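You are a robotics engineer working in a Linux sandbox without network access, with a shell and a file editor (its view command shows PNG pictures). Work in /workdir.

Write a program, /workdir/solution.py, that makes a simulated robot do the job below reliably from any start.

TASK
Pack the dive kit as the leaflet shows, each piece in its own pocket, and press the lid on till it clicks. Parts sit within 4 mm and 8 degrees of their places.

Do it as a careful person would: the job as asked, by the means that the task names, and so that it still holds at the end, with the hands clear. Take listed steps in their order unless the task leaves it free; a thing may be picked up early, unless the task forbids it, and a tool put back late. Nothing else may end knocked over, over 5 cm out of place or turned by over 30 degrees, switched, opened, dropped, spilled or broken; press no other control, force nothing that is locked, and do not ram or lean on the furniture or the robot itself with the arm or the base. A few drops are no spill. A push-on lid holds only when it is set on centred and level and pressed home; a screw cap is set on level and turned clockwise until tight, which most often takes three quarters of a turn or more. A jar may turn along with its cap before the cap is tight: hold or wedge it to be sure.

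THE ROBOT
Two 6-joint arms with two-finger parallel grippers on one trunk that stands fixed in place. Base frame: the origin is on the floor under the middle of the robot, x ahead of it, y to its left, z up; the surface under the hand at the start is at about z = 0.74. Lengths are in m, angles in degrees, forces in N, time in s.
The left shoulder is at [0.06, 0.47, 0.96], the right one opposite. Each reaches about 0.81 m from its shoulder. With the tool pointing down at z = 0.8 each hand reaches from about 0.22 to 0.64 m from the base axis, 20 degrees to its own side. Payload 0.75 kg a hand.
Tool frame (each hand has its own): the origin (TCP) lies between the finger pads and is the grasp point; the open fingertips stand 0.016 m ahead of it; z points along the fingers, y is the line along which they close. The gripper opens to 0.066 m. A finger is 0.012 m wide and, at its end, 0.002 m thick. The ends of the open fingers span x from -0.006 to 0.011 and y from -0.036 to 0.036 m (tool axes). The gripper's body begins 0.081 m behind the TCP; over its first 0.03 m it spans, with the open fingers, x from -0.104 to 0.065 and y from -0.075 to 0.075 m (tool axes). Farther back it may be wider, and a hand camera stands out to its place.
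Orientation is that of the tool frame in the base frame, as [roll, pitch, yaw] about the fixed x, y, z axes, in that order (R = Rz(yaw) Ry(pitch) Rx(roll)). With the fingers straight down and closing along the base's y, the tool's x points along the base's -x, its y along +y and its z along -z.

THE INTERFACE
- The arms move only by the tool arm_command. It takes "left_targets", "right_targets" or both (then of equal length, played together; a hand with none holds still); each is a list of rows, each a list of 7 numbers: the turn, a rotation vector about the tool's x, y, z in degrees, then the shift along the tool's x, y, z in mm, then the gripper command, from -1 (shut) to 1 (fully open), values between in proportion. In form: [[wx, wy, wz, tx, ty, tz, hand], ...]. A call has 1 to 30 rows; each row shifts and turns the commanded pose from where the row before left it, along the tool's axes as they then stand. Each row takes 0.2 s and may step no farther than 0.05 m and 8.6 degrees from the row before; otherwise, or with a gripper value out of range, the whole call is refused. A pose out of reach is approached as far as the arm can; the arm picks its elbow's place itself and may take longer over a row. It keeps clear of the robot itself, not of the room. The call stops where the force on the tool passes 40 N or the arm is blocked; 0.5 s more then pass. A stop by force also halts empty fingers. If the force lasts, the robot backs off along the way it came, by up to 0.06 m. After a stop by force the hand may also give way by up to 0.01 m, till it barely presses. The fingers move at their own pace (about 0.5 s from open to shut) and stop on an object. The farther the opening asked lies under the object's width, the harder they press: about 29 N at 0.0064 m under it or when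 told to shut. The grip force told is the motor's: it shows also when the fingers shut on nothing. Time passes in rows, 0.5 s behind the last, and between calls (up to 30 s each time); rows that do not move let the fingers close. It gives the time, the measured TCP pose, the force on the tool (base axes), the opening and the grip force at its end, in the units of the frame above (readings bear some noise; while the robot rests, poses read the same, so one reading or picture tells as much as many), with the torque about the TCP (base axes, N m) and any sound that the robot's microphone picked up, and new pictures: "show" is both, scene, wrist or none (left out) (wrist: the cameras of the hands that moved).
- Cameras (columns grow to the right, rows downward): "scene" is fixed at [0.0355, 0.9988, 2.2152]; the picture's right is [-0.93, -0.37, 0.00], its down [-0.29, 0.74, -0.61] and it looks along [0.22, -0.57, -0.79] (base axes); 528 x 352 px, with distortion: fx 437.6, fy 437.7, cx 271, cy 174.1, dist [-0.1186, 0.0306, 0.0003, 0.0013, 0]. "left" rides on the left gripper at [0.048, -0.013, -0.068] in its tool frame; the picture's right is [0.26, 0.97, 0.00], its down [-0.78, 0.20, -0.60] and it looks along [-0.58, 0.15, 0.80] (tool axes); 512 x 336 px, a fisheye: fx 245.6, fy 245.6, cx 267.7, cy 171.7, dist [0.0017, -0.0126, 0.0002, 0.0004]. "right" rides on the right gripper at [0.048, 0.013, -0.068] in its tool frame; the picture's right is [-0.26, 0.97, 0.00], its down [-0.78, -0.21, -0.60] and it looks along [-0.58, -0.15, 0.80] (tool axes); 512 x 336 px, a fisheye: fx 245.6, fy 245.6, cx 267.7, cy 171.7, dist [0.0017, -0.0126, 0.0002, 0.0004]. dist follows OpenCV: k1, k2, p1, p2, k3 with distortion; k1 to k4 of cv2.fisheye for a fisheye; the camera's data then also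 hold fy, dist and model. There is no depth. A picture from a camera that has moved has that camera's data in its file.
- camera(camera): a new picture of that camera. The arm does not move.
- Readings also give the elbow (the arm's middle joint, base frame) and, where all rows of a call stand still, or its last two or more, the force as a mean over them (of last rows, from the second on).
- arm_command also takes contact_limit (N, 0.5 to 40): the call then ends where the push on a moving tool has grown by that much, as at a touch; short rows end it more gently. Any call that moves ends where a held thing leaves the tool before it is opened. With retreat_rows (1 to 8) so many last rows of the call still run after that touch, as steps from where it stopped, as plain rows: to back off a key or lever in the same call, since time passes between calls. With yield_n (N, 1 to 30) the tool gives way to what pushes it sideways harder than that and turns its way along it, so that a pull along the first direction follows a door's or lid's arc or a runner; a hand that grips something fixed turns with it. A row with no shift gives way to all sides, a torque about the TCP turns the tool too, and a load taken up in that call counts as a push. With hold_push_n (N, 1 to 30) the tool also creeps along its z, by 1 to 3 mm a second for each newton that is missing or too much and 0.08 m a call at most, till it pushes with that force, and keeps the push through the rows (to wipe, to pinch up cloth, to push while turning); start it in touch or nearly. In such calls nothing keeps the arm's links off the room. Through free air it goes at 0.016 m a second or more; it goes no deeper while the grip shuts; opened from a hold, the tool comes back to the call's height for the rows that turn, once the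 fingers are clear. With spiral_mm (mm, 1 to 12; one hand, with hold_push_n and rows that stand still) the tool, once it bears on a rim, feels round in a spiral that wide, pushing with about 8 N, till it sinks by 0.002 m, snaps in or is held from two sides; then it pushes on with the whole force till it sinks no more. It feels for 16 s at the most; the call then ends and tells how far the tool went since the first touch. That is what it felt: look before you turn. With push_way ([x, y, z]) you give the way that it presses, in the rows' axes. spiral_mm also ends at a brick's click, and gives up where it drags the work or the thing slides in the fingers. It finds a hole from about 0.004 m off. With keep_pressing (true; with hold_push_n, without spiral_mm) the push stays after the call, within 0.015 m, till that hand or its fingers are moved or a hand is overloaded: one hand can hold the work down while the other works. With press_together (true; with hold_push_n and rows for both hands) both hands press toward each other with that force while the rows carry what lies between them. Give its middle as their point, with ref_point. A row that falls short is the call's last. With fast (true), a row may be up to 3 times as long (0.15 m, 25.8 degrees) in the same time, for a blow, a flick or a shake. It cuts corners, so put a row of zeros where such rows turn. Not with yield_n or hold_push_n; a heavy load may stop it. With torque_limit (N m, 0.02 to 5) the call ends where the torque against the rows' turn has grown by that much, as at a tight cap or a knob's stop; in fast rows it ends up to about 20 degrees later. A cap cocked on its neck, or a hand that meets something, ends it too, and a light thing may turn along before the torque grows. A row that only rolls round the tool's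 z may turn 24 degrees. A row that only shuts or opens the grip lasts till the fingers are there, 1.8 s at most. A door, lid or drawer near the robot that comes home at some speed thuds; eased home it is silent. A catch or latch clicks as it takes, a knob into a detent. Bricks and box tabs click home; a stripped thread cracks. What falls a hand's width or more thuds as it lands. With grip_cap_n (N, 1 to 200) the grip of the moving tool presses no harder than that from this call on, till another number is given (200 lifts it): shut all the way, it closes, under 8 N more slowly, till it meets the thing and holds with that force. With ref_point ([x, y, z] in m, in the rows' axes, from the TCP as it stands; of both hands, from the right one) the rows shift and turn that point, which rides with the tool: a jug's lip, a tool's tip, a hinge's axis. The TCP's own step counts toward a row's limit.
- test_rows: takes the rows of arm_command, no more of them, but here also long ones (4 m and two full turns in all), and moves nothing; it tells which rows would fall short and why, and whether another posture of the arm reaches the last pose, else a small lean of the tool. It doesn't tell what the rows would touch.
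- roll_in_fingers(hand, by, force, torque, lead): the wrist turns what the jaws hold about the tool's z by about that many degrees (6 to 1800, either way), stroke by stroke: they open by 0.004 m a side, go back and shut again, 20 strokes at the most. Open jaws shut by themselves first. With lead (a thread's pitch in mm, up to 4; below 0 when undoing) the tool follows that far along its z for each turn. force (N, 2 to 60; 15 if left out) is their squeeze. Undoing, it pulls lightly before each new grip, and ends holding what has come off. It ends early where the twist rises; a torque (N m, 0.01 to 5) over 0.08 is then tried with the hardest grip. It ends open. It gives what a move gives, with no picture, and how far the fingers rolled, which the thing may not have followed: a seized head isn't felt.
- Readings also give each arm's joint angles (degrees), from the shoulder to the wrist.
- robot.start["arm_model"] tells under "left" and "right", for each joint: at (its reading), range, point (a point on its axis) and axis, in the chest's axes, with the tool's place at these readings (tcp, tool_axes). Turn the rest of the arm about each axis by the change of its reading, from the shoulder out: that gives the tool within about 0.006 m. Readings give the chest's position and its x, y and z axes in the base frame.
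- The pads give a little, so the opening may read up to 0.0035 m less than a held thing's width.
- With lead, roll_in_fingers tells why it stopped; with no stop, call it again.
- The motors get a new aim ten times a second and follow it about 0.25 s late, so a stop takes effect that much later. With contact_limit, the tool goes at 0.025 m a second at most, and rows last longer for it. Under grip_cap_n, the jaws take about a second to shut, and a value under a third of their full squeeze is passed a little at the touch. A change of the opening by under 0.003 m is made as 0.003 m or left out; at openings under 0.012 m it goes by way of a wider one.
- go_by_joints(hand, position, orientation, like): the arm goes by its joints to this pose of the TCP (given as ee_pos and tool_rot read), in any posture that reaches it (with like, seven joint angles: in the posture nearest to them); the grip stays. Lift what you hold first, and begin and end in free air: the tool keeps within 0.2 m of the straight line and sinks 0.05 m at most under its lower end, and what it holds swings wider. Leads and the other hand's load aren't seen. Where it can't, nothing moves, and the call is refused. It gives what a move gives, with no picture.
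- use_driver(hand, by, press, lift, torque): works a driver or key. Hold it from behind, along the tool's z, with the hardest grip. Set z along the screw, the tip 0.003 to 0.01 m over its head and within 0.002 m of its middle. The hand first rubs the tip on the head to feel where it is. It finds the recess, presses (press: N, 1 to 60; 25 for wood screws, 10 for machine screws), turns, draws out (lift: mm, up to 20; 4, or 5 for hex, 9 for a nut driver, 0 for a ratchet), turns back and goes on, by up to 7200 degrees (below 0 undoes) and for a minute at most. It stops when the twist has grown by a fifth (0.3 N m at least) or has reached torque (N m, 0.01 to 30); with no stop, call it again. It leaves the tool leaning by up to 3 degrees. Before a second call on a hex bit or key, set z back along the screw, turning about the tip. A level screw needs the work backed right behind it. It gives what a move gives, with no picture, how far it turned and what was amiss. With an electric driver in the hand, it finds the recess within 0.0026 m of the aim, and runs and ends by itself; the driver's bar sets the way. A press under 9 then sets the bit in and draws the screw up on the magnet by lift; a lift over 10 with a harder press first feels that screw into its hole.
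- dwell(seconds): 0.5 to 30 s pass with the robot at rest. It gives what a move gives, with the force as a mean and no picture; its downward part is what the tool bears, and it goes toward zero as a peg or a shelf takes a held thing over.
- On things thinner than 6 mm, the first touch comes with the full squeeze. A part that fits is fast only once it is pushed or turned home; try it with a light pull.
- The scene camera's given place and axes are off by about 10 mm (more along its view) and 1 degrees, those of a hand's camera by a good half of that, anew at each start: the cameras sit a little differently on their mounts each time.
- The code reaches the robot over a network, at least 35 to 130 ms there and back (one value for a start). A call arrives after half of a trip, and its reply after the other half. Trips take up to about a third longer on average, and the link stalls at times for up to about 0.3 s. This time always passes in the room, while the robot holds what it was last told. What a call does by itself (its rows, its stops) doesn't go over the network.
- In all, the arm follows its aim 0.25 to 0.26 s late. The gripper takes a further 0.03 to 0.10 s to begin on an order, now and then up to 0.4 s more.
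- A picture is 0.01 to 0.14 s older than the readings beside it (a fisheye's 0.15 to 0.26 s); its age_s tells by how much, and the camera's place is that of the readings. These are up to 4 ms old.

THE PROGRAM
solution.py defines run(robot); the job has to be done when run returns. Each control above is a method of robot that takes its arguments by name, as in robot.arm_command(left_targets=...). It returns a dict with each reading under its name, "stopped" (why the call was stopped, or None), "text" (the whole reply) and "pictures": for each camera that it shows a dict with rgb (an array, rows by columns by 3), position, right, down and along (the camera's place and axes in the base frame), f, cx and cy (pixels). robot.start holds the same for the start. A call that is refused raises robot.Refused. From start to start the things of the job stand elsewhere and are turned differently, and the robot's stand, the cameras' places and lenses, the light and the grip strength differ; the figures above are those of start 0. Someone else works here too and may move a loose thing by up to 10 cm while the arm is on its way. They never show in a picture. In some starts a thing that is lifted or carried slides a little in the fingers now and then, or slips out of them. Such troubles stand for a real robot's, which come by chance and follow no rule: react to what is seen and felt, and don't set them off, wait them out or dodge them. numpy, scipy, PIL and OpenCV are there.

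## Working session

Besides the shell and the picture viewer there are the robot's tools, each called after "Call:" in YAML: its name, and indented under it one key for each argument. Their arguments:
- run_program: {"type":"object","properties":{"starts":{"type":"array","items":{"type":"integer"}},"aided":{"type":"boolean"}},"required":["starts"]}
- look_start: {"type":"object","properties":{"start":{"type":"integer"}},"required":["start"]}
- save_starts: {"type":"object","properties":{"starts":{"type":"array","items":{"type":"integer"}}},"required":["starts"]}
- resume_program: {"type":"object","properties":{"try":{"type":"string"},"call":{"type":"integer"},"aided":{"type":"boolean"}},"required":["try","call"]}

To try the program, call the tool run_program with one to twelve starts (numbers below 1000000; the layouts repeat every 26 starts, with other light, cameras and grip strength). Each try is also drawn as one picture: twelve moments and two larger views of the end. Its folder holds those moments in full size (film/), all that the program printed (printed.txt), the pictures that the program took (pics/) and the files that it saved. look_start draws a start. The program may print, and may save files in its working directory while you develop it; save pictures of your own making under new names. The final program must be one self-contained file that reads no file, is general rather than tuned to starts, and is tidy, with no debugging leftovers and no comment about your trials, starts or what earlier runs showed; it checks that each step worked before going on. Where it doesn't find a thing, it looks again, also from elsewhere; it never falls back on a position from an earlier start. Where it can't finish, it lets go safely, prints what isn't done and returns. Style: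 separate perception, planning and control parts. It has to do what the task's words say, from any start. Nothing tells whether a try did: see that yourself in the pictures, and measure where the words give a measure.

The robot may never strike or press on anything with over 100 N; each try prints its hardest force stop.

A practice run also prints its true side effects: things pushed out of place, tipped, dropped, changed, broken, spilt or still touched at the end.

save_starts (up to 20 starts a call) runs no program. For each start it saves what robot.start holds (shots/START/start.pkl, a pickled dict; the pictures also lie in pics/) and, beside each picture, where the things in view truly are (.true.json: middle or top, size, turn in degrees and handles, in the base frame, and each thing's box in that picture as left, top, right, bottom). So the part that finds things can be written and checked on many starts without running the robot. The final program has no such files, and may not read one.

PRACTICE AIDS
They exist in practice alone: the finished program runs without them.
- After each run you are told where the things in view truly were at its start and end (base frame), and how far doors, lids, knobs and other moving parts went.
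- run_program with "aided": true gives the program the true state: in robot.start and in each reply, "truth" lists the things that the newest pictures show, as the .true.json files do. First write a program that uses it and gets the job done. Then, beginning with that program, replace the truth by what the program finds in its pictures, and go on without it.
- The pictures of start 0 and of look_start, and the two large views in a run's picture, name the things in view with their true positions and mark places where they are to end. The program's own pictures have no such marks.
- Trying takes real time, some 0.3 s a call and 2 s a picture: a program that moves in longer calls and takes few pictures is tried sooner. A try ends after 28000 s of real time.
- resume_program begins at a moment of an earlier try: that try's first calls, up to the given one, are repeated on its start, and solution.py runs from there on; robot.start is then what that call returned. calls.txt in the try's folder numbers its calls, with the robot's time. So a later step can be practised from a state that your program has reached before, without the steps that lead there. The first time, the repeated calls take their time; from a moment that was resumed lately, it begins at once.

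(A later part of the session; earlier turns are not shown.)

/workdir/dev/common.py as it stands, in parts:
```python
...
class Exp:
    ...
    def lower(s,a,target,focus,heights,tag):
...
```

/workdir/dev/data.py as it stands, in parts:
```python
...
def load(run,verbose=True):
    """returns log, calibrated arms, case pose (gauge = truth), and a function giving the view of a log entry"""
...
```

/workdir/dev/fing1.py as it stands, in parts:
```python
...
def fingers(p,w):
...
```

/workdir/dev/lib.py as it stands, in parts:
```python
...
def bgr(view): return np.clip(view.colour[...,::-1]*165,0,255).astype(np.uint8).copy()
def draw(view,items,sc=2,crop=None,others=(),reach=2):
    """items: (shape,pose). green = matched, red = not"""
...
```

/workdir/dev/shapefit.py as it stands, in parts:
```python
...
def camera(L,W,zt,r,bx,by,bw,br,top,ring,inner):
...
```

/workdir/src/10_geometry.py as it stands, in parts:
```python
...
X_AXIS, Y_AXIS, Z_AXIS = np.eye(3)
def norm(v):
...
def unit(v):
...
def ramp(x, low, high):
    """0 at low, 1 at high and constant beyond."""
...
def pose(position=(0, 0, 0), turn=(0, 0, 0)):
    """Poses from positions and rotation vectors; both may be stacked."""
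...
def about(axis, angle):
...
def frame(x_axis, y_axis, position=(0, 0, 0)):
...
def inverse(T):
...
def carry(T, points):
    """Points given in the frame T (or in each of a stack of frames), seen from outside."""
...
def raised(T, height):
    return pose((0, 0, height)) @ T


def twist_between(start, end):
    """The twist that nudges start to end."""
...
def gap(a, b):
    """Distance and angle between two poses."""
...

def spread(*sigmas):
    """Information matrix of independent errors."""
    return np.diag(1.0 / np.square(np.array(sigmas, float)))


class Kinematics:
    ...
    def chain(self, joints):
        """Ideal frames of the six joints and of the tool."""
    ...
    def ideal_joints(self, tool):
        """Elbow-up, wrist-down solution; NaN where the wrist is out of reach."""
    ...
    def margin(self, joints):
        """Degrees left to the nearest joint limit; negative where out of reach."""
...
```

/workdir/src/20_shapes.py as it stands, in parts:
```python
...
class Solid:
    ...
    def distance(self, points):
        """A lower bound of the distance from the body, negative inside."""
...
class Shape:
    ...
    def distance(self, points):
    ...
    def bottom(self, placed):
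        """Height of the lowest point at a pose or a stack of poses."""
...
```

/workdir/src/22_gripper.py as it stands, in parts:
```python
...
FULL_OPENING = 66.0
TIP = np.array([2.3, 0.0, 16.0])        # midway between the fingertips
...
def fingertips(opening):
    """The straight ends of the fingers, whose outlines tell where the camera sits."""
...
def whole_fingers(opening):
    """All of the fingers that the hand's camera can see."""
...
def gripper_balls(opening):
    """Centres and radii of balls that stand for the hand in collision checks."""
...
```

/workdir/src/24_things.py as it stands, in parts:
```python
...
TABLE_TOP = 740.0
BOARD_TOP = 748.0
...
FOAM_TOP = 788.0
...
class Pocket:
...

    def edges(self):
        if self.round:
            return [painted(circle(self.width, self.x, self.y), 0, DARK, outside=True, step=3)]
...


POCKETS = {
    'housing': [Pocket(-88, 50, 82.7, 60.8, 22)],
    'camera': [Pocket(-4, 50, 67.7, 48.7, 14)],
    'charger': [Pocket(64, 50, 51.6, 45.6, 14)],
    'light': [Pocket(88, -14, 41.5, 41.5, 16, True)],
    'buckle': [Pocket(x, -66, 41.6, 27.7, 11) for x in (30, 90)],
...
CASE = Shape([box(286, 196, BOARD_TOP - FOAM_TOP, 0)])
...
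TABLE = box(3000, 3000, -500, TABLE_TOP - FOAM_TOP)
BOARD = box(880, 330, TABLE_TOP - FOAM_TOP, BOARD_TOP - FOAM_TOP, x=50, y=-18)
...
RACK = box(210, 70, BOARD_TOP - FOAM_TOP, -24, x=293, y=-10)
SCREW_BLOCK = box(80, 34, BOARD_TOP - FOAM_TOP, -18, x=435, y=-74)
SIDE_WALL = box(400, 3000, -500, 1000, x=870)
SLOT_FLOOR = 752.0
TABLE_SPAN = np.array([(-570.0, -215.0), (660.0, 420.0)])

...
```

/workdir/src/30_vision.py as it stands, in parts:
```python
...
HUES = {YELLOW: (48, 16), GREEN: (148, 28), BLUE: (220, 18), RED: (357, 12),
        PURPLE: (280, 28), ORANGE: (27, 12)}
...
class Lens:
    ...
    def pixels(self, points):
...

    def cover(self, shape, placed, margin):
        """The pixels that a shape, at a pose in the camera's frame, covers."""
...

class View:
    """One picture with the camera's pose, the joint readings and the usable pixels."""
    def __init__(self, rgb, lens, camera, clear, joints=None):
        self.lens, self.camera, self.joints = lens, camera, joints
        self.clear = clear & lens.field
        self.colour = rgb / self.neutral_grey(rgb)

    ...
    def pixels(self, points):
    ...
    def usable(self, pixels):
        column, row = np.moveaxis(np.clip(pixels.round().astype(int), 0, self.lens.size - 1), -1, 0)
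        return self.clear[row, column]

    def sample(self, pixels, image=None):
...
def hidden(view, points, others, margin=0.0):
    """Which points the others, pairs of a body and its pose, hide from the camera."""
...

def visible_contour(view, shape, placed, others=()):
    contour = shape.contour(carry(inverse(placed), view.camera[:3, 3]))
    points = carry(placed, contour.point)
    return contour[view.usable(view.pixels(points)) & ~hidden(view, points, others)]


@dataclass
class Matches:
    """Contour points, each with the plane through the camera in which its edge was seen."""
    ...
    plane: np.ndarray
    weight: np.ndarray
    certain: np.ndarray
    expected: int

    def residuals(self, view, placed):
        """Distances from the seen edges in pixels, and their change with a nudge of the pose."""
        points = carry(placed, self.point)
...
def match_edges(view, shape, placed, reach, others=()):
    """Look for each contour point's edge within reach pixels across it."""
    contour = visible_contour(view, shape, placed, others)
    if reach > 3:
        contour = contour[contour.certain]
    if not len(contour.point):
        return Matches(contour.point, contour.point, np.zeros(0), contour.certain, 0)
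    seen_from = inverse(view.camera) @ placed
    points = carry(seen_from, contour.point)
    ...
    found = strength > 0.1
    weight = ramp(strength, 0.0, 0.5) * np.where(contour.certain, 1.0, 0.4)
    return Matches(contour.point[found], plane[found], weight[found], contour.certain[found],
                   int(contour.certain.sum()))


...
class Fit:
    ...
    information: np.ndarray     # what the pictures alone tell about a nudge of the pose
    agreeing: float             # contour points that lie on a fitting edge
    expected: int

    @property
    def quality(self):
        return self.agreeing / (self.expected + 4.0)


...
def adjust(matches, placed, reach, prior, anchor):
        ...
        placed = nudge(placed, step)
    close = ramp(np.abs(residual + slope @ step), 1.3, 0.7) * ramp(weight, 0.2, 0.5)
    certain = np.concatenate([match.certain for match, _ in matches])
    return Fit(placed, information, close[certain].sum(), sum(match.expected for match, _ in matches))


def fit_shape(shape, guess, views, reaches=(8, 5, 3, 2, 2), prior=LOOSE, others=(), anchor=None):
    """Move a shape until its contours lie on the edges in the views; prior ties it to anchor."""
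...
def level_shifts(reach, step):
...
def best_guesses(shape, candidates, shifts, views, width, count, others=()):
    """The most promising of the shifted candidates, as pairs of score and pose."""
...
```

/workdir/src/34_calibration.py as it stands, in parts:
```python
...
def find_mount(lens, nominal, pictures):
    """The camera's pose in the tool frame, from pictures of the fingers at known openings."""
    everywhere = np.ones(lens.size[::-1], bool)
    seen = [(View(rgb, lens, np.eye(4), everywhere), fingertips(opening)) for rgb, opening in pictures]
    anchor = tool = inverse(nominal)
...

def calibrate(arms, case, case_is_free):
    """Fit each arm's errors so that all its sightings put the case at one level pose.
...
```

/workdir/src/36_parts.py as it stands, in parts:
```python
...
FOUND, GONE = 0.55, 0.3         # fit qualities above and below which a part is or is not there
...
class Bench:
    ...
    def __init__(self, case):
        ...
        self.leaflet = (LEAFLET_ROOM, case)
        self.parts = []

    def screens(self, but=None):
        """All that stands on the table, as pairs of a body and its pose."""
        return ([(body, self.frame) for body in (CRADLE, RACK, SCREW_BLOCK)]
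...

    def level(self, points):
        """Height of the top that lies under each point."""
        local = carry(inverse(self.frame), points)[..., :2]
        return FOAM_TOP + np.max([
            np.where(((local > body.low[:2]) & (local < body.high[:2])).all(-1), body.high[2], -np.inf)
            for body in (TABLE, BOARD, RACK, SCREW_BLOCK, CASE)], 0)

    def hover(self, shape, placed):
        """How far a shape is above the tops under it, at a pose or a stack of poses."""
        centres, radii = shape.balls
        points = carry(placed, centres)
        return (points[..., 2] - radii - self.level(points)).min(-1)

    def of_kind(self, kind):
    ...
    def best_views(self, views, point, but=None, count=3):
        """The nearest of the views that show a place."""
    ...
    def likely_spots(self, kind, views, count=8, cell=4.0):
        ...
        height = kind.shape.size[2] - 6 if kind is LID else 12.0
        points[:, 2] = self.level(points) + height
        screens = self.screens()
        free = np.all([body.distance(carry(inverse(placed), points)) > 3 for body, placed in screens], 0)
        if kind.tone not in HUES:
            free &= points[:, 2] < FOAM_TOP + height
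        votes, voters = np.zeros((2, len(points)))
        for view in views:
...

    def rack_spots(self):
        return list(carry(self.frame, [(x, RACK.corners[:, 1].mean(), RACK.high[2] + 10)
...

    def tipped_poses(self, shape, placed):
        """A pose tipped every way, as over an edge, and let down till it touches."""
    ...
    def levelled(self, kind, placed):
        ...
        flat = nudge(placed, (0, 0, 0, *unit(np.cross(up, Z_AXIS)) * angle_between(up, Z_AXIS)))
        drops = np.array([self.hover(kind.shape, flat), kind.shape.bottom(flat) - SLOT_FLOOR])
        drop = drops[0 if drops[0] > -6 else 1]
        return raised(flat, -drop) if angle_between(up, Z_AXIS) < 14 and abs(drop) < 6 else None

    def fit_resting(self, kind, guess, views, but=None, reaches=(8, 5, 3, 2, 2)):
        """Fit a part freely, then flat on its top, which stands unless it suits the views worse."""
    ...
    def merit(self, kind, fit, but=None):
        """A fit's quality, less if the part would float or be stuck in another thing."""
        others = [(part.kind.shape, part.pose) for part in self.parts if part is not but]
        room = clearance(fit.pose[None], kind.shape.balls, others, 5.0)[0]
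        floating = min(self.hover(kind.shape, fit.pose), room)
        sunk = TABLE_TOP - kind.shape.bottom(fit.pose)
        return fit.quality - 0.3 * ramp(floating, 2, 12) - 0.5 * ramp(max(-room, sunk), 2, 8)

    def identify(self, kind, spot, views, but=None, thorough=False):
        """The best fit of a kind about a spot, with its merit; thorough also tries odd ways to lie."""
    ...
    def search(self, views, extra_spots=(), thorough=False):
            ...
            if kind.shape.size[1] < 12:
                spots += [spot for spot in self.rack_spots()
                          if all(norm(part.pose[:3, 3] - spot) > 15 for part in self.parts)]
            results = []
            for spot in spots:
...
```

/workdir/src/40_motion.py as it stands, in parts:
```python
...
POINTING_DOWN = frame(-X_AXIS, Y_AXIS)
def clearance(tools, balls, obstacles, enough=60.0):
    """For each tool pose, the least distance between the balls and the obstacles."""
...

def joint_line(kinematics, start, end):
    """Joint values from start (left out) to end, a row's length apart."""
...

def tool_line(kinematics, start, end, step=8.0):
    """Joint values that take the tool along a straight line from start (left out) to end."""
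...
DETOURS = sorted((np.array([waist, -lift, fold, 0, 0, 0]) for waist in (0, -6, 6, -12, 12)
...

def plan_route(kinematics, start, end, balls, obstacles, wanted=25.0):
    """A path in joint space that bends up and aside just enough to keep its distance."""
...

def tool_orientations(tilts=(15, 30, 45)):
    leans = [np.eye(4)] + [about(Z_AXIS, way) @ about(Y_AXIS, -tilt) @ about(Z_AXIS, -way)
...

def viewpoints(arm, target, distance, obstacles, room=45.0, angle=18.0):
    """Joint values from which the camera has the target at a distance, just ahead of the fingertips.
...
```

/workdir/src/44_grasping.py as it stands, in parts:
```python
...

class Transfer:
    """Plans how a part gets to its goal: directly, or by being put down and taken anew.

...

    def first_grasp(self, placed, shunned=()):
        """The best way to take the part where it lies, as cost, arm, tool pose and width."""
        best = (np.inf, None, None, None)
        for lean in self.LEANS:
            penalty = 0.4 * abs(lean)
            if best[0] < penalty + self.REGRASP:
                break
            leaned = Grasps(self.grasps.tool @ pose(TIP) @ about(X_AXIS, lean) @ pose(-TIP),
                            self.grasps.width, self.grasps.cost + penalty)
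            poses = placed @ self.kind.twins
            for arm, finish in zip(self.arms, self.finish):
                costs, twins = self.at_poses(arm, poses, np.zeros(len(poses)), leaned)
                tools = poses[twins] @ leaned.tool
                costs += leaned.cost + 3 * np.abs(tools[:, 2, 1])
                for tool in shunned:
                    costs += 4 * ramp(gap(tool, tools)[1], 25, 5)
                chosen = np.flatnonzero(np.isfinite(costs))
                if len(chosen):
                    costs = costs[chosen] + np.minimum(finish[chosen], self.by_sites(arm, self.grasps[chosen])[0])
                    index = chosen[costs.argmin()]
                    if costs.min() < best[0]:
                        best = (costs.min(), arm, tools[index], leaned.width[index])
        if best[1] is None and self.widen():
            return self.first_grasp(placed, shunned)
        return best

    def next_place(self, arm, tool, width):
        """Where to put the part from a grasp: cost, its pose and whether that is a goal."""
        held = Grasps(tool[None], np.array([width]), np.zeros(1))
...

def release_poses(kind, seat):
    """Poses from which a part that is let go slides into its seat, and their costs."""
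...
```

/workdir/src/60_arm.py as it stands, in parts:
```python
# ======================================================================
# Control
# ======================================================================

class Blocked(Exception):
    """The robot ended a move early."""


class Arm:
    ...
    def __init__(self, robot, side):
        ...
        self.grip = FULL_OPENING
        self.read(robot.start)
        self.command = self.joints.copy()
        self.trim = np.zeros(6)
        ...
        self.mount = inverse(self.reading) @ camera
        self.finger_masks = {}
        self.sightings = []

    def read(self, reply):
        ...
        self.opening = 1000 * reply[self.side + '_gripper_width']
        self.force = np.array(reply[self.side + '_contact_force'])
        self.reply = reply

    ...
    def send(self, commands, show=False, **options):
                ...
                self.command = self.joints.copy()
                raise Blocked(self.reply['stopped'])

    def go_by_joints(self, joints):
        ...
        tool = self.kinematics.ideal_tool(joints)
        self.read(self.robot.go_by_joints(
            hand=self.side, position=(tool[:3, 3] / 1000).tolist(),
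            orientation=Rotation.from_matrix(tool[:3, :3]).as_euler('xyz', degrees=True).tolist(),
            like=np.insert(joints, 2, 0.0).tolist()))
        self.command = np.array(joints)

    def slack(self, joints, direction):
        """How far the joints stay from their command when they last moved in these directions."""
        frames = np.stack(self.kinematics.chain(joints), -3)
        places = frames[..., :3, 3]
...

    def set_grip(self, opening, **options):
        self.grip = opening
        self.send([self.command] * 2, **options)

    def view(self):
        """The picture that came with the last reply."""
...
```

View /workdir/view/a.png

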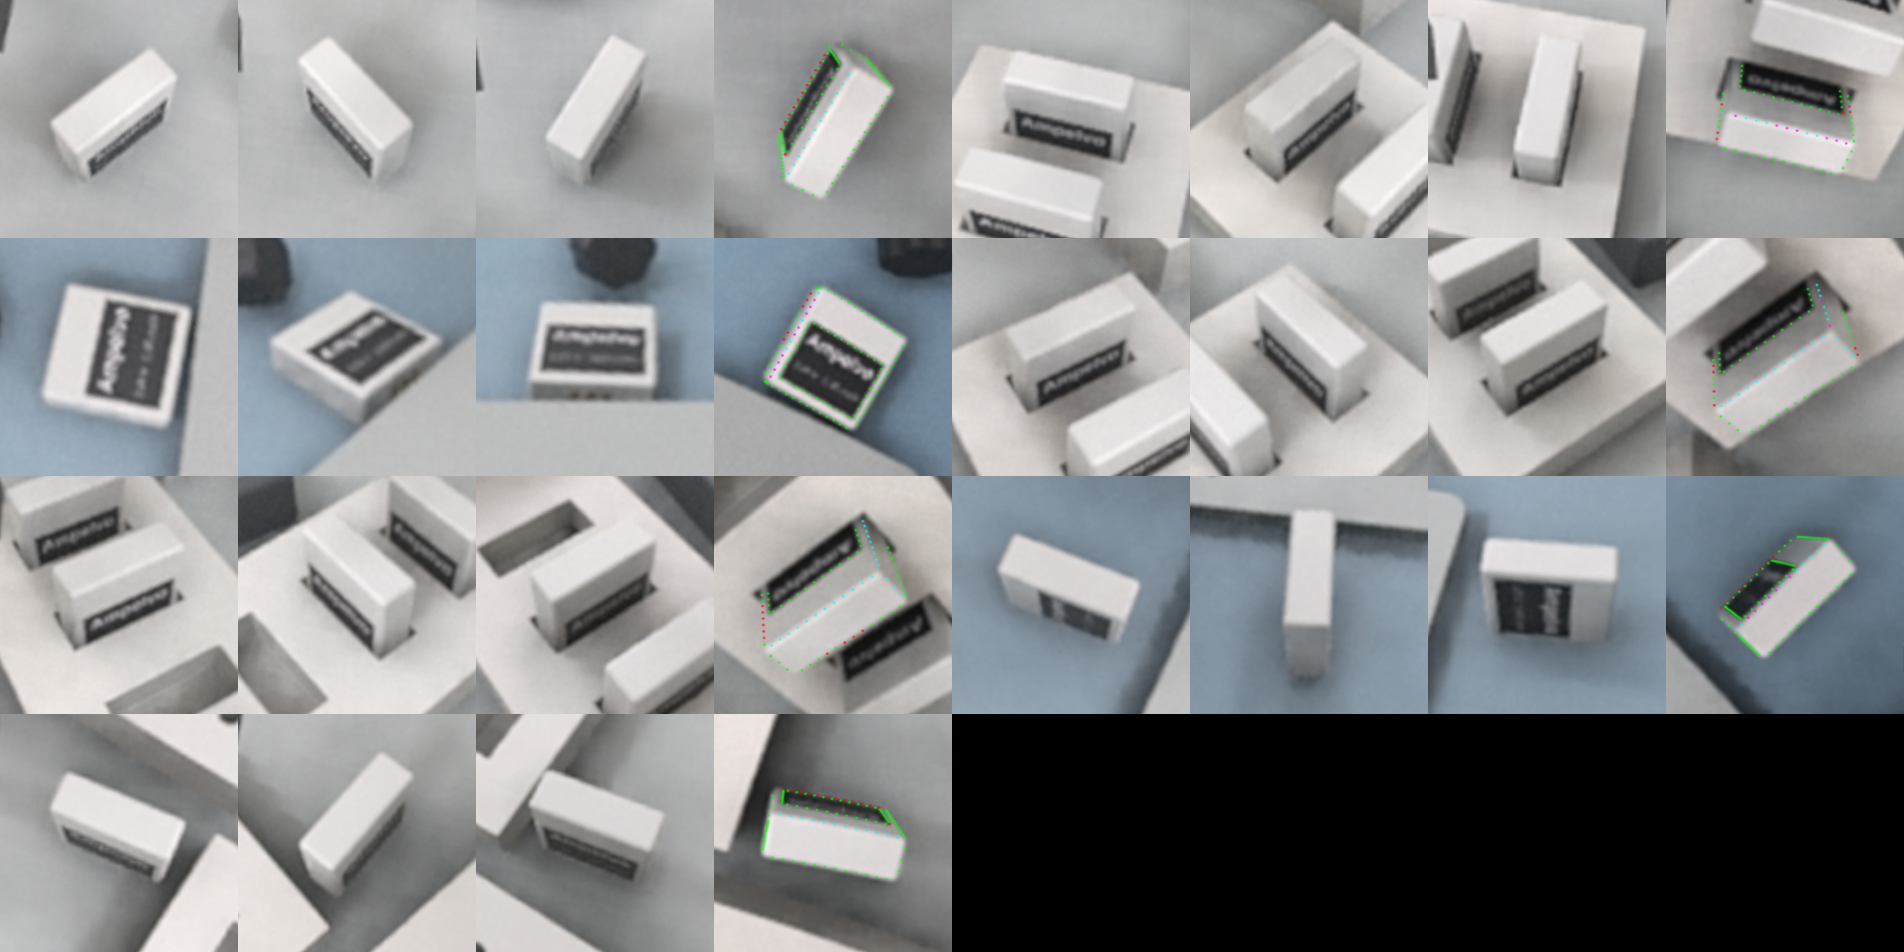

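```bash
cd /workdir; python - <<'E'
p='/workdir/src/30_vision.py'; s=open(p).read()
a=s.index('def visible_contour'); b=s.index('@dataclass\nclass Matches')
s=s[:a]+s[b:]
s=s.replace('''    weight: np.ndarray
    certain: np.ndarray
    expected: int

    def residuals''','''    weight: np.ndarray
    worth: np.ndarray       # what each point counts for the fit's quality
    expected: float         # the worth of all points that ought to show
    whole: float            # and of all that would with nothing in the way

    def residuals''')
s=s.replace('''    contour = visible_contour(view, shape, placed, others)
    if reach > 3:
        contour = contour[contour.certain]
    if not len(contour.point):
        return Matches(contour.point, contour.point, np.zeros(0), contour.certain, 0)
''','''    eye = carry(inverse(placed), view.camera[:3, 3])
    contour = shape.contour(eye)
    points = carry(placed, contour.point)
    length = norm(np.cross(contour.tangent, unit(contour.point - eye)))
    whole = length[contour.certain].sum()
    shown = view.usable(view.pixels(points)) & ~hidden(view, points, others) & (contour.certain | (reach <= 3))
    contour, length = contour[shown], length[shown]
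    if not shown.any():
        return Matches(contour.point, contour.point, length, length, 0.0, whole)
''')
s=s.replace('''    weight = ramp(strength, 0.0, 0.5) * np.where(contour.certain, 1.0, 0.4)
    return Matches(contour.point[found], plane[found], weight[found], contour.certain[found],
                   int(contour.certain.sum()))
''','''    weight = ramp(strength, 0.0, 0.5) * np.where(contour.certain, 1.0, 0.4) * length
    worth = ramp(strength, 0.1, 0.25) * contour.certain * length
    return Matches(contour.point[found], plane[found], weight[found], worth[found],
                   length[contour.certain].sum(), whole)
''')
s=s.replace('''    agreeing: float             # contour points that lie on a fitting edge
    expected: int

    @property
    def quality(self):
        return self.agreeing / (self.expected + 4.0)
''','''    quality: float              # share of the visible contour that lies on fitting edges
    shown: float                # share of the contour that is visible
''')
s=s.replace('''    close = ramp(np.abs(residual + slope @ step), 1.3, 0.7) * ramp(weight, 0.2, 0.5)
    certain = np.concatenate([match.certain for match, _ in matches])
    return Fit(placed, information, close[certain].sum(), sum(match.expected for match, _ in matches))
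''','''    close = ramp(np.abs(residual + slope @ step), 1.3, 0.7)
    agreeing = close @ np.concatenate([match.worth for match, _ in matches])
    expected, whole = np.sum([(match.expected, match.whole) for match, _ in matches], 0)
    return Fit(placed, information, agreeing / (expected + 3.0), expected / (whole + 1e-9))
''')
open(p,'w').write(s)

p='/workdir/dev/lib.py'; s=open(p).read()
s=s.replace("def draw(view","def visible_contour(view, shape, placed, others=()):\n    contour = shape.contour(carry(inverse(placed), view.camera[:3, 3])); points = carry(placed, contour.point)\n    return contour[view.usable(view.pixels(points)) & ~hidden(view, points, others)]\ndef draw(view",1)
open(p,'w').write(s)

p='/workdir/src/24_things.py'; s=open(p).read()
s=s.replace('''SLOT_FLOOR = 752.0
''','''SLOTS = ([Pocket(x, -10, 13, 55, 12) for x in (210, 240, 270)]
         + [Pocket(x, -10, 14, 35, 12) for x in (315, 345, 375)])
''')
s=s.replace('''    def edges(self):
        if self.round:''','''    def holds(self, points):
        """Whether points, in the case's frame, lie over the pocket."""
        return (np.abs(points[..., :2] - (self.x, self.y)) < (self.width / 2 + 1, self.length / 2 + 1)).all(-1)

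    def edges(self):
        if self.round:''')
open(p,'w').write(s)

p='/workdir/src/36_parts.py'; s=open(p).read()
a=s.index('    def level(self'); b=s.index('    def hover(self')
s=s[:a]+'''    def level(self, points):
        """Height of the top, or the floor of the pocket or slot, that lies under each point."""
        local = carry(inverse(self.frame), points)[..., :2]
        height = np.zeros(local.shape[:-1])
        pockets = itertools.chain(*POCKETS.values())
        for body, hollows in ((TABLE, ()), (BOARD, ()), (SCREW_BLOCK, ()), (RACK, SLOTS), (CASE, pockets)):
            over = ((local > body.low[:2]) & (local < body.high[:2])).all(-1)
            height[over] = body.high[2]
            for hollow in hollows if over.any() else ():
                height[hollow.holds(local)] -= hollow.depth
        return FOAM_TOP + height

'''+s[b:]
a=s.index('    def rack_spots'); b=s.index('    def tipped_poses')
s=s[:a]+'''    def slot_spots(self):
        """Places over the rack's slots in which nothing is known to stand."""
        spots = carry(self.frame, [(slot.x, slot.y, RACK.high[2] + 8) for slot in SLOTS])
        return [spot for spot in spots if all(norm(part.pose[:3, 3] - spot) > 15 for part in self.parts)]

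    def resting_poses(self, kind, spot, rests):
        """The rests, turned every way, on each top about a spot."""
        levels = self.level(spot + level_shifts(12, 6))
        low = levels <= BOARD_TOP
        levels[low] = levels[low].sum() / max(low.sum(), 1)
        poses = []
        for level, rest in itertools.product(np.unique(levels), rests):
            period = 360 / kind.folds if abs(rest[2, 2]) > 0.9 else 360
            turns = about(Z_AXIS, np.arange(0, period, 7.5 if kind.shape.extent > 50 else 15))
            poses += list(pose((*spot[:2], level - kind.shape.bottom(rest))) @ turns @ rest)
        return poses

'''+s[b:]
s=s.replace('''        drops = np.array([self.hover(kind.shape, flat), kind.shape.bottom(flat) - SLOT_FLOOR])
        drop = drops[0 if drops[0] > -6 else 1]
''','''        drop = self.hover(kind.shape, flat)
''')
s=s.replace('''        floating = min(self.hover(kind.shape, fit.pose), room)
        sunk = TABLE_TOP - kind.shape.bottom(fit.pose)
        return fit.quality - 0.3 * ramp(floating, 2, 12) - 0.5 * ramp(max(-room, sunk), 2, 8)
''','''        room = min(room, self.hover(kind.shape, fit.pose))
        return fit.quality - 0.3 * (ramp(room, 2, 10) + ramp(room, -2, -8) + ramp(fit.shown, 0.5, 0.2))
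''')
s=s.replace("A fit's quality, less if the part would float or be stuck in another thing.","A fit's quality, less if the part would float, be stuck in something or barely show.")
s=s.replace('''                spots += [spot for spot in self.rack_spots()
                          if all(norm(part.pose[:3, 3] - spot) > 15 for part in self.parts)]
''','''                spots += self.slot_spots()
''')
s=s.replace('''        points[:, 2] = self.level(points) + height
        screens = self.screens()
        free = np.all([body.distance(carry(inverse(placed), points)) > 3 for body, placed in screens], 0)
        if kind.tone not in HUES:
            free &= points[:, 2] < FOAM_TOP + height
''','''        over_case = CASE.distance(carry(inverse(self.case), points) - Z_AXIS) < 0
        points[:, 2] = np.where(over_case, FOAM_TOP, self.level(points)) + height
        screens = self.screens()
        free = np.all([body.distance(carry(inverse(placed), points)) > 3 for body, placed in screens], 0)
        free &= ~over_case | (kind.tone in HUES)
''')
open(p,'w').write(s)
E
cd dev; python t22.py -v | awk '{ if ($0 ~ /\] 0\.[0-3]/ || $0 ~ /\] -0/) next; print}'
```

```text
0 True [ 71.4  238.1  -47.72] 2.4072513580322266
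       lid [511. 304. 804.] 0.92 [495. 302. 779.] 2.0s
       housing [ 615. -168.  760.] 0.81 [ 612. -190.  769.] 0.9s
       camera [ 627. -332.  760.] 0.94 [ 651. -320.  764.] 0.9s
       charger [ 651. -460.  752.] 0.91 [ 641. -449.  762.] 0.4s
       screw [ 483. -456.  760.] 0.94 [ 482. -464.  761.] 0.7s
       screw [ 411. -584.  752.] 0.92 [ 411. -586.  762.] 0.7s
       battery [ 435. -380.  782.] 0.40 [ 435. -382.  775.] 1.5s
       battery [ 591. -376.  760.] 0.70 [ 584. -376.  765.] 1.6s
       battery [ 471. -288.  776.] 0.54 [ 471. -255.  780.] 3.2s
       battery [ 523. -296.  776.] 0.89 [ 500. -315.  769.] 3.0s
       battery [ 500. -345.  772.] 0.75 [ 500. -345.  769.] 2.3s
45.61397695541382
   battery        q0.70 [ 0.8 -0.1 -0.2] yaw 0.3 tilt 0/0 
   screw          q0.92 [0.1 1.1 0.4] yaw 1.4 tilt 175/180 <<<<<
   lid            q0.92 [ 19.6 -22.7  -0.2] yaw 0.1 tilt 0/0 <<<<<
9 True [ 73.36 213.86 -47.55] 2.1361913681030273
       lid [577. 308. 804.] 0.97 [550. 308. 779.] 2.0s
       housing [ 653. -176.  760.] 0.71 [ 694. -168.  768.] 1.4s
       camera [ 633. -328.  760.] 0.95 [ 625. -301.  764.] 1.0s
       charger [ 497. -564.  752.] 0.93 [ 505. -561.  754.] 0.4s
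       screw [ 769. -416.  752.] 0.86 [ 782. -411.  749.] 0.7s
       screw [ 417. -400.  760.] 0.94 [ 431. -391.  761.] 0.7s
       battery [ 393. -440.  760.] 0.40 [ 380. -405.  764.] 1.6s
       battery [ 717. -412.  752.] 0.70 [ 725. -412.  746.] 1.7s
       battery [ 550. -315.  772.] 0.87 [ 550. -315.  769.] 2.1s
       battery [ 550. -345.  772.] 0.77 [ 550. -345.  769.] 2.5s
46.20933151245117
   battery        q0.70 [ 0.5 -0.4  0.9] yaw -0.2 tilt 90/90 
13 True [ 50.88 173.19 -47.5 ] 2.256124496459961
       lid [485. 258. 804.] 0.90 [450. 258. 779.] 2.1s
       housing [513. 550. 752.] 0.52 [543. 579. 760.] 1.4s
       housing [ 573. -222.  760.] 0.72 [ 575. -257.  768.] 1.3s
       camera [ 613. -454.  752.] 0.76 [ 635. -444.  761.] 1.4s
       charger [ 493. -526.  752.] 0.95 [ 481. -527.  760.] 0.4s
       screw [ 345. -454.  760.] 0.91 [ 339. -440.  760.] 0.7s
       screw [ 305. -274.  760.] 0.92 [ 316. -268.  760.] 0.7s
       battery [ 561. -542.  752.] 0.69 [ 567. -543.  756.] 1.6s
       battery [ 397. -366.  760.] 0.70 [ 398. -359.  765.] 1.6s
       battery [ 417. -434.  760.] 0.77 [ 430. -440.  765.] 1.7s
       battery [ 425. -350.  776.] 0.73 [ 398. -359.  765.] 3.1s
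51.73316788673401
   battery        q0.69 [ 0.4 -1.1 -0.2] yaw 78.2 tilt 90/90 
```

```bash
cd /workdir; python - <<'E'
p='/workdir/src/10_geometry.py'; s=open(p).read()
s=s.replace('''    return pose((0, 0, height)) @ T
''','''    return pose(np.multiply.outer(height, Z_AXIS)) @ T
''')
s=s.replace('''def spread(*sigmas):
    """Information matrix of independent errors."""
    return np.diag(1.0 / np.square(np.array(sigmas, float)))
''','''def spread(*sigmas, axes=np.eye(4)):
    """Information matrix of a twist whose errors along and about some axes are independent."""
    turn = np.kron(np.eye(2), axes[:3, :3])
    return turn / np.square(sigmas) @ turn.T
''')
open(p,'w').write(s)

p='/workdir/src/40_motion.py'; s=open(p).read()
a=s.index('def joint_line'); b=s.index('def tool_line')
s=s[:a]+s[b:]
a=s.index('def plan_route'); b=s.index('def tool_orientations')
s=s[:a]+'''def climb(kinematics, joints, balls, obstacles, wanted):
    """Joint values from a pose straight up until there is room, as far as the arm reaches."""
    tools = raised(kinematics.tool(joints), np.arange(0, 85, 14))
    path = np.vstack([joints, kinematics.joints(tools[1:])])
    reached = 1 + np.cumprod(kinematics.margin(path[1:]) > 0).sum()
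    room = clearance(tools[:reached], balls, obstacles, wanted)
    return path[:np.argmax(room > room.max() - 2) + 1]


def crossing(kinematics, start, end, balls, obstacles, wanted):
    """A path in joint space, start left out, that bends up and aside enough to keep its distance."""
    ends = kinematics.tool(np.array([start, end]))
    distance, angle = gap(*ends)
    rows = int(max(distance / 30, angle / 6, np.abs(end - start).max() / 7)) + 1
    share = np.linspace(0, 1, 3 * rows + 1)[1:]
    line = start + np.outer(share, end - start)
    bulge = ramp(np.minimum(share, 1 - share), 0, max(0.25, 1.5 / rows))
    needed = np.minimum(wanted, np.interp(share, (0, 1), clearance(ends, balls, obstacles)) - 3 + 10 * bulge)
    best, best_spare = line, -np.inf
    for detour in DETOURS:
        path = line + np.outer(bulge, detour)
        if kinematics.margin(path).min() < min(0, kinematics.margin(line).min()):
            continue
        spare = (clearance(kinematics.tool(path), balls, obstacles) - needed).min()
        if spare > best_spare + 0.5:
            best, best_spare = path, spare
        if spare >= 0:
            break
    return best[2::3]


def plan_route(kinematics, start, end, balls, obstacles, wanted=25.0):
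    """Joint values, a row apart, that lead up, across and down."""
    up, down = (climb(kinematics, joints, balls, obstacles, wanted) for joints in (start, end))
    return np.vstack([up[1:], crossing(kinematics, up[-1], down[-1], balls, obstacles, wanted), down[-2::-1]])


'''+s[b:]
a=s.index('def viewpoints')
s=s[:a]+'''def viewpoints(arm, target, distance, obstacles, room, angle=20.0):
    """Joint values from which the camera has the target at a distance, just ahead of the fingertips.

    The angle is measured from the tool's axis towards the fingers.
    """
    sight = about(Y_AXIS, -angle)[:3, 2]
    tools = ORIENTATIONS.copy()
    tools[:, :3, 3] = target - tools[:, :3, :3] @ (arm.mount[:3, 3] + distance * sight)
    joints = arm.kinematics.joints(tools)
    good = ((arm.kinematics.margin(joints) > 6) & (np.abs(joints[:, 3]) < 80) & (np.abs(joints[:, 5]) < 135)
            & (tools[:, 2, :3] @ sight < -0.5))
    if good.any():
        good[good] = clearance(tools[good], gripper_balls(FULL_OPENING), obstacles, room + 1) > room
    return joints[good]


def most_varied(features, count, first=0):
    """Indices of rows that lie as far from each other as may be."""
    chosen = [first]
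    while len(chosen) < min(count, len(features)):
        chosen.append(np.min([norm(features - features[index]) for index in chosen], 0).argmax())
    return chosen


def covering_views(arm, points, targets, distance, obstacles, count, eyes=()):
    """Joint values for views of some targets that show all the points, from other places than eyes."""
    joints = np.vstack([viewpoints(arm, target, farther * distance, obstacles, 33.0)
                        for target in targets for farther in ((1,) if len(targets) > 3 else (1, 1.25, 1.6))])
    cameras = arm.kinematics.tool(joints) @ arm.mount
    seen = carry(inverse(cameras), points)
    shown = (arm.lens.within(arm.lens.pixels(seen), arm.clear_pixels(FULL_OPENING))
             * ramp(norm(seen), 2 * distance, 0.8 * distance))
    handy = 1 - 0.002 * np.abs(joints - arm.joints).max(1)
    unseen, eyes, chosen = np.ones(len(points)), list(eyes), []
    while len(chosen) < min(count, len(joints)):
        fresh = np.prod([ramp(norm(cameras[:, :3, 3] - eye), -10, 0.8 * distance) for eye in eyes], 0)
        chosen.append((shown @ unseen * handy * fresh).argmax())
        eyes.append(cameras[chosen[-1], :3, 3])
        unseen *= 1 - 0.6 * shown[chosen[-1]]
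    return joints[chosen]
'''
open(p,'w').write(s)

p='/workdir/src/30_vision.py'; s=open(p).read()
s=s.replace('''    def cover(self, shape''','''    def within(self, pixels, mask):
        column, row = np.moveaxis(np.clip(pixels.round().astype(int), 0, self.size - 1), -1, 0)
        return mask[row, column]

    def cover(self, shape''')
s=s.replace('''        column, row = np.moveaxis(np.clip(pixels.round().astype(int), 0, self.lens.size - 1), -1, 0)
        return self.clear[row, column]
''','''        return self.lens.within(pixels, self.clear)
''')
s=s.replace('''        self.clear = clear & lens.field
''','''        self.clear = clear
''')
open(p,'w').write(s)
p='/workdir/src/34_calibration.py'; s=open(p).read()
s=s.replace('''    everywhere = np.ones(lens.size[::-1], bool)
''','').replace("np.eye(4), everywhere)","np.eye(4), lens.field)")
s=s.replace('''def calibrate(arms, case, case_is_free):''','''def calibrate(arms, case, case_is_free=True):''')
open(p,'w').write(s)

p='/workdir/src/60_arm.py'; s=open(p).read()
a=s.index('    def view(self):')
s=s[:a]+'''    def clear_pixels(self, opening):
        """The part of the picture that the fingers leave free."""
        opening = round(opening)
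        if opening not in self.finger_masks:
            self.finger_masks[opening] = self.lens.cover(whole_fingers(opening), inverse(self.mount), 3)
        return self.lens.field & ~self.finger_masks[opening]

    def view(self):
        """The picture that came with the last reply."""
        return View(self.reply['pictures'][self.side]['rgb'], self.lens, self.tool @ self.mount,
                    self.clear_pixels(self.opening), self.joints)

    def look(self):
        self.send([self.command] * 2, show=True)
        return self.view()
'''
s=s.replace('''class Blocked(Exception):
    """The robot ended a move early."""
''','''class Setback(Exception):
    """A step did not work out, and has to be tried anew."""
''').replace("raise Blocked(","raise Setback(")
s=s.replace('''# Control
''','''# Control: one arm
''')
s=s.replace('''        self.read(robot.start)
        self.command''','''        self.clicks = 0
        self.read(robot.start)
        self.command''')
s=s.replace('''        self.force = np.array(reply[self.side + '_contact_force'])
''','''        self.clicks += any(sound in line for line in reply['text'].splitlines() if line.startswith('heard')
                           for sound in ('snap', 'click'))
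''')
s=s.replace('''        self.read(self.robot.go_by_joints(
            hand=self.side, position=(tool[:3, 3] / 1000).tolist(),
            orientation=Rotation.from_matrix(tool[:3, :3]).as_euler('xyz', degrees=True).tolist(),
            like=np.insert(joints, 2, 0.0).tolist()))
        self.command = np.array(joints)
''','''        try:
            self.read(self.robot.go_by_joints(
                hand=self.side, position=(tool[:3, 3] / 1000).tolist(),
                orientation=Rotation.from_matrix(tool[:3, :3]).as_euler('xyz', degrees=True).tolist(),
                like=np.insert(joints, 2, 0.0).tolist()))
        except self.robot.Refused:
            return
        self.command = np.array(joints)
''')
s=s.replace('''        self.finger_masks = {}
''','''        self.home = self.kinematics.ideal_joints(
            pose((360, -380 * self.kinematics.sign, 980), (0, -15, 0)) @ POINTING_DOWN)
        self.finger_masks = {}
''')
s=s.replace('''    def set_grip(self, opening, **options):
        self.grip = opening
        self.send([self.command] * 2, **options)
''','''    def lower(self, target, focus, step, beyond, learning):
        """Step down to a tool pose, aiming up to beyond below it; the height left if something stops it."""
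        aim = height = -self.error(target, focus)[2]
        while height > 1.0 and aim > -beyond:
            aim = max(min(aim, height) - step, -beyond if aim < 1.0 else 0.0)
            self.step_to(raised(target, aim), focus, learning)
            before, height = height, -self.error(target, focus)[2]
            if height - aim > 5.5 and before - height < 1.2:
                break
        return height

    def rise(self, height, show=False):
        """Go straight up, as far as the arm reaches."""
        path = tool_line(self.kinematics, self.tool, raised(self.tool, height))
        path = path[np.cumprod(self.kinematics.margin(path) > -1) > 0]
        self.follow(path if len(path) else [self.joints], rest=2, show=show)

    def set_grip(self, opening):
        """Move the fingers and wait till they are there."""
        self.grip = opening
        for _ in range(4):
            before = self.opening
            self.send([self.command] * 2)
            if abs(self.opening - opening) < 1.0 or abs(self.opening - before) < 0.5 and _:
                break
''')
open(p,'w').write(s)
E
python - <<'E'
import pickle
log=pickle.load(open('/workdir/runs/015_start0/log.pkl','rb'))
for l in log:
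    if 'heard' in l['reply']['text']: print(repr(l['reply']['text']))
print(log[0]['reply']['text'][:200] if 'text' in log[0]['reply'] else list(log[0]['reply']))
log=pickle.load(open('/workdir/runs/013_start0/log.pkl','rb'))
import collections
print(collections.Counter(x for l in log for x in l['reply']['text'].split('\n') if 'heard' in x), collections.Counter(str(l['reply'].get('stopped')) for l in log))
# gripper timing
k=0
for i,l in enumerate(log[1:-1],1):
    if l['name']=='arm_command' and l['tag']=='pick':
        h='left' if 'left_targets' in l['kw'] else 'right'; rows=l['kw'][h+'_targets']
        if len(rows)==2 and max(abs(x) for r in rows for x in r[:6])<1e-6 and k<12:
            k+=1; print('%.1f -> %.1f (cmd %.1f) force %.1f dt %.2f'%(log[i-1]['reply'][h+'_gripper_width']*1000,l['reply'][h+'_gripper_width']*1000,(rows[0][6]+1)*33,l['reply'][h+'_grip_force'],l['reply']['clock']-log[i-1]['reply']['clock']))
E
```

```text
"clock: 191.5\nleft_ee_pos: [0.5128, 0.0413, 0.8325]\nleft_tool_rot: [179.9, -25.7, -93.1]\nleft_contact_force: [4.5, -1.7, 23.2]\nleft_mean force: [5.11, -2.2, 22.31]\nleft_wrist_torque: [0.17, 0.29, -0.14]\nleft_gripper_width: 0.0298\nleft_grip_force: 0.7\nleft_joint angles: [36.8, 55.1, 0.0, 48.5, 23.8, 63.7, 115.3]\nleft_elbow: [0.2842, 0.302, 1.0828]\nright_ee_pos: [0.3583, -0.3809, 0.9844]\nright_tool_rot: [179.8, 16.2, 179.9]\nright_contact_force: [-0.1, -0.8, 0.0]\nright_mean force: [1.21, 0.21, -0.5]\nright_wrist_torque: [0.0, 0.01, 0.03]\nright_gripper_width: 0.0654\nright_grip_force: 0.0\nright_joint angles: [20.0, -16.6, 0.0, 123.7, -6.2, 57.8, 22.6]\nright_elbow: [0.033, -0.48, 1.2651]\nleft joints allow a turn about the tool's z of: [290.0, -60.0]\nchest position: [-0.0006, 0.0001, 0.9601]\nchest axes: [[1.0, 0.0, 0.0005], [0.0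, 1.0, -0.0001], [-0.0005, 0.0001, 1.0]]\nheard: snap"
clock: 0.0
left_ee_pos: [0.3485, 0.0595, 0.9724]
left_tool_rot: [179.4, -0.5, 179.9]
left_contact_force: [-0.3, 1.0, -0.4]
left_wrist_torque: [-0.05, -0.03, 0.01]
left_gripper_width: 0.066
left_grip_f
Counter() Counter({'None': 649})
65.4 -> 57.3 (cmd 48.0) force 28.9 dt 1.20
57.3 -> 57.3 (cmd 48.0) force 28.7 dt 1.00
65.4 -> 57.3 (cmd 48.0) force 28.9 dt 1.20
57.3 -> 57.3 (cmd 48.0) force 28.7 dt 1.10
53.9 -> 45.3 (cmd 36.0) force 27.4 dt 1.20
45.3 -> 45.3 (cmd 36.0) force 27.0 dt 1.10
53.9 -> 45.3 (cmd 36.0) force 27.5 dt 1.20
45.3 -> 45.3 (cmd 36.0) force 27.7 dt 1.00
51.5 -> 42.8 (cmd 34.0) force 25.0 dt 1.20
42.8 -> 42.8 (cmd 34.0) force 25.0 dt 1.00
48.0 -> 38.7 (cmd 30.0) force 25.5 dt 1.20
38.7 -> 38.7 (cmd 30.0) force 24.6 dt 1.00
```

```bash
cd /workdir; python - <<'E'
p='/workdir/src/60_arm.py'; s=open(p).read()
a=s.index('    def set_grip'); b=s.index('    def clear_pixels')
s=s[:a]+'''    def set_grip(self, opening, show=False):
        self.grip = opening
        self.send([self.command] * 4, show)

'''+s[b:]
open(p,'w').write(s)

p='/workdir/src/36_parts.py'; s=open(p).read()
s=s.replace('''        self.parts = []

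    def screens''','''        self.parts = []
        self.lost = []                      # where parts were before they went missing

    def screens''')
s+='''
    def forget(self, part):
        self.parts.remove(part)
        self.lost.append(part.pose[:3, 3])

    def review(self, views, centre, but=None, radius=170.0):
        """Refit the loose parts about a place, and forget those that the views show to be gone."""
        for part in list(self.parts):
            place = part.pose[:3, 3]
            if part.packed or part is but or norm(place - centre) > radius + part.kind.shape.extent:
                continue
            near = [view for view in views if norm(view.camera[:3, 3] - place) < 400]
            near = self.best_views(near, place, part)
            if near:
                fit = self.fit_resting(part.kind, part.pose, near, part, (5, 3, 2, 2))
                if fit.quality < GONE and fit.shown > 0.5:
                    self.forget(part)
                elif len(near) > 1 and self.merit(part.kind, fit, part) > max(FOUND, part.quality - 0.1):
                    part.pose = fit.pose

    def remeasure(self, part, views):
        """Fit a part afresh to near views; tells whether it is there."""
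        kind, views = part.kind, self.best_views(views, part.pose[:3, 3], part)
        if not views:
            return False
        fit = self.fit_resting(kind, part.pose, views, part)
        merit, placed = self.merit(kind, fit, part), fit.pose
        if merit < 0.85:
            other = self.identify(kind, part.pose[:3, 3], views, part, thorough=merit < FOUND)
            merit, placed = other if other[0] > merit + 0.03 else (merit, placed)
        if merit > FOUND - 0.05:
            part.pose, part.quality = placed, merit
        return merit > FOUND - 0.05

    def confirm(self, part, view):
        """Correct a part's pose a little by one view; tells whether it is still there."""
        fit = fit_shape(part.kind.shape, part.pose, [view], (6, 4, 3, 2, 2),
                        spread(1.5, 1.5, 0.6, 1, 1, 2), self.screens(part))
        there = fit.quality > 0.4 and gap(part.pose, fit.pose)[0] < 5
        if there:
            part.pose = fit.pose
        return there

    def refit_case(self, views):
        others = [(part.kind.shape, part.pose) for part in self.parts]
        fit = fit_shape(CASE, self.case, views, (4, 3, 2, 2), spread(1, 1, 0.7, 0.2, 0.2, 0.3), others)
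        return fit.pose if fit.quality > 0.45 else self.case

    def seating(self, part, seat, views):
        """How a part lies in the pocket of a seat: the fit, and whether it is down and upright."""
        case = self.refit_case(views)
        seats = case @ seat @ part.kind.twins
        seat = seats[gap(seats, part.pose)[1].argmin()]
        others = [(body, case if body is CASE else placed) for body, placed in self.screens(part)]
        fit = fit_shape(part.kind.shape, seat, views, (8, 5, 3, 2, 2), spread(1.5, 1.5, 2, 3, 3, 3), others)
        twist = twist_between(seat, fit.pose)
        return fit, fit.quality > 0.45 and norm(twist[:3]) < 2.8 and norm(twist[3:]) < 5.5


def fit_in_hand(shape, view, tool, grasp):
    """The fit of a held part, and whether it has slid from the grasp, the tool's pose in its frame."""
    believed = tool @ inverse(grasp)
    steady = fit_shape(shape, believed, [view], (4, 3, 2, 2), spread(0.8, 0.5, 0.6, 1, 1.2, 1, axes=tool))
    if steady.quality > 0.85:
        return steady, False
    swings = tool @ pose(TIP, np.outer(np.arange(-48, 49, 6), Y_AXIS)) @ pose(-TIP) @ inverse(grasp)
    slides = level_shifts(16, 2)[:, (0, 2, 1)] @ tool[:3, :3].T
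    guesses = [believed] + [guess for _, guess in best_guesses(shape, swings, slides, [view], 2, 3)]
    prior = spread(5, 0.6, 5, 1.5, 8, 1.5, axes=tool)
    slid = max((fit_shape(shape, guess, [view], prior=prior) for guess in guesses), key=lambda fit: fit.quality)
    return (slid, True) if slid.quality > max(steady.quality + 0.15, 0.5) else (steady, False)
'''
open(p,'w').write(s)

p='/workdir/src/44_grasping.py'; s=open(p).read()
s=s.replace('''class Transfer:
    """Plans''','''@dataclass
class Pickup:
    arm: object
    tool: np.ndarray        # where the tool goes, in the part's frame
    grasp: np.ndarray       # and where it is there once the fingers have squared the part up
    width: float


class Transfer:
    """Plans''')
a=s.index('    def first_grasp'); b=s.index('    def next_place')
s=s[:a]+'''    def first_grasp(self, placed, shunned=()):
        """The best way to take the part where it lies, if any; shunned tool poses cost more."""
        best, least = None, np.inf
        for lean in self.LEANS:
            penalty = 0.4 * abs(lean)
            if least < penalty + self.REGRASP:
                break
            leaned = Grasps(self.grasps.tool @ pose(TIP) @ about(X_AXIS, lean) @ pose(-TIP),
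                            self.grasps.width, self.grasps.cost + penalty)
            poses = placed @ self.kind.twins
            for arm, finish in zip(self.arms, self.finish):
                costs, twins = self.at_poses(arm, poses, np.zeros(len(poses)), leaned)
                tools = poses[twins] @ leaned.tool
                costs += leaned.cost + 3 * np.abs(tools[:, 2, 1])
                for tool in shunned:
                    costs += 3 * ramp(gap(tool, tools)[1], 25, 5)
                chosen = np.flatnonzero(np.isfinite(costs))
                if not len(chosen):
                    continue
                costs = costs[chosen] + np.minimum(finish[chosen], self.by_sites(arm, self.grasps[chosen])[0])
                if costs.min() < least:
                    least, index = costs.min(), chosen[costs.argmin()]
                    twin = self.kind.twins[twins[index]]
                    best = Pickup(arm, twin @ leaned.tool[index], twin @ self.grasps.tool[index],
                                  leaned.width[index])
        return self.first_grasp(placed, shunned) if best is None and self.widen() else best

'''+s[b:]
a=s.index('    def next_place'); b=s.index('def release_poses')
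s=s[:a]+'''    def next_place(self, arm, grasp, width, to_goal=True):
        """The pose to bring the part to from a grasp, if any, and whether that is a goal."""
        held = Grasps(grasp[None], np.array([width]), np.zeros(1))
        (direct,), (goal,) = self.at_poses(arm, self.goals, self.goal_costs, held)
        (indirect,), (site,) = self.by_sites(arm, held)
        if to_goal and direct < indirect:
            return self.goals[goal], True
        if np.isfinite(indirect):
            return site, False
        return self.next_place(arm, grasp, width, to_goal) if self.widen() else (None, False)


'''+s[b:]
open(p,'w').write(s)
E
grep -n "Kind(" src/24_things.py | head -20
```

```text
113:    return Kind('housing', SILVER, shape, grips, 1, [UPRIGHT, *ON_END, *ON_SIDE, UPSIDE_DOWN])
122:    return Kind('camera', DARK, shape, grips, 1, [UPRIGHT, *ON_END, *ON_SIDE, UPSIDE_DOWN])
128:    return Kind('charger', WHITE, Shape([box(50, 44, -14, 14, WHITE, 4.1)], slots), grips, 2,
135:    return Kind('light', GREEN, shape, [Grip((-4, -20, -14), (4, 20, 13.5), 1)], ROUND,
143:    return Kind('buckle', BLUE, Shape([box(39.6, 25.6, -13, -0.4, BLUE, 1.9), *prongs]), grips, 2,
151:    return Kind('float', YELLOW, shape, [Grip((-50, -14, -11), (50, 14, 11), 1)], 2, [UPRIGHT])
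156:    return Kind(name, tone, Shape([box(51.5, 9.7, -22, 22, tone, 2.1)]), grips, 2,
163:    return Kind('screw', DARK, shape, [Grip((-5, -12.5, 9.8), (5, 12.5, 22.5), 1)], ROUND,
172:    return Kind('battery', WHITE, Shape([box(31.8, 10.9, -17, 16.9, WHITE, 1.2)], labels), grips, 2,
185:    return Kind('lid', DARK, shape, [Grip((-34, -7.8, 20), (34, 7.8, 31), 1)], 2, [UPRIGHT])
```

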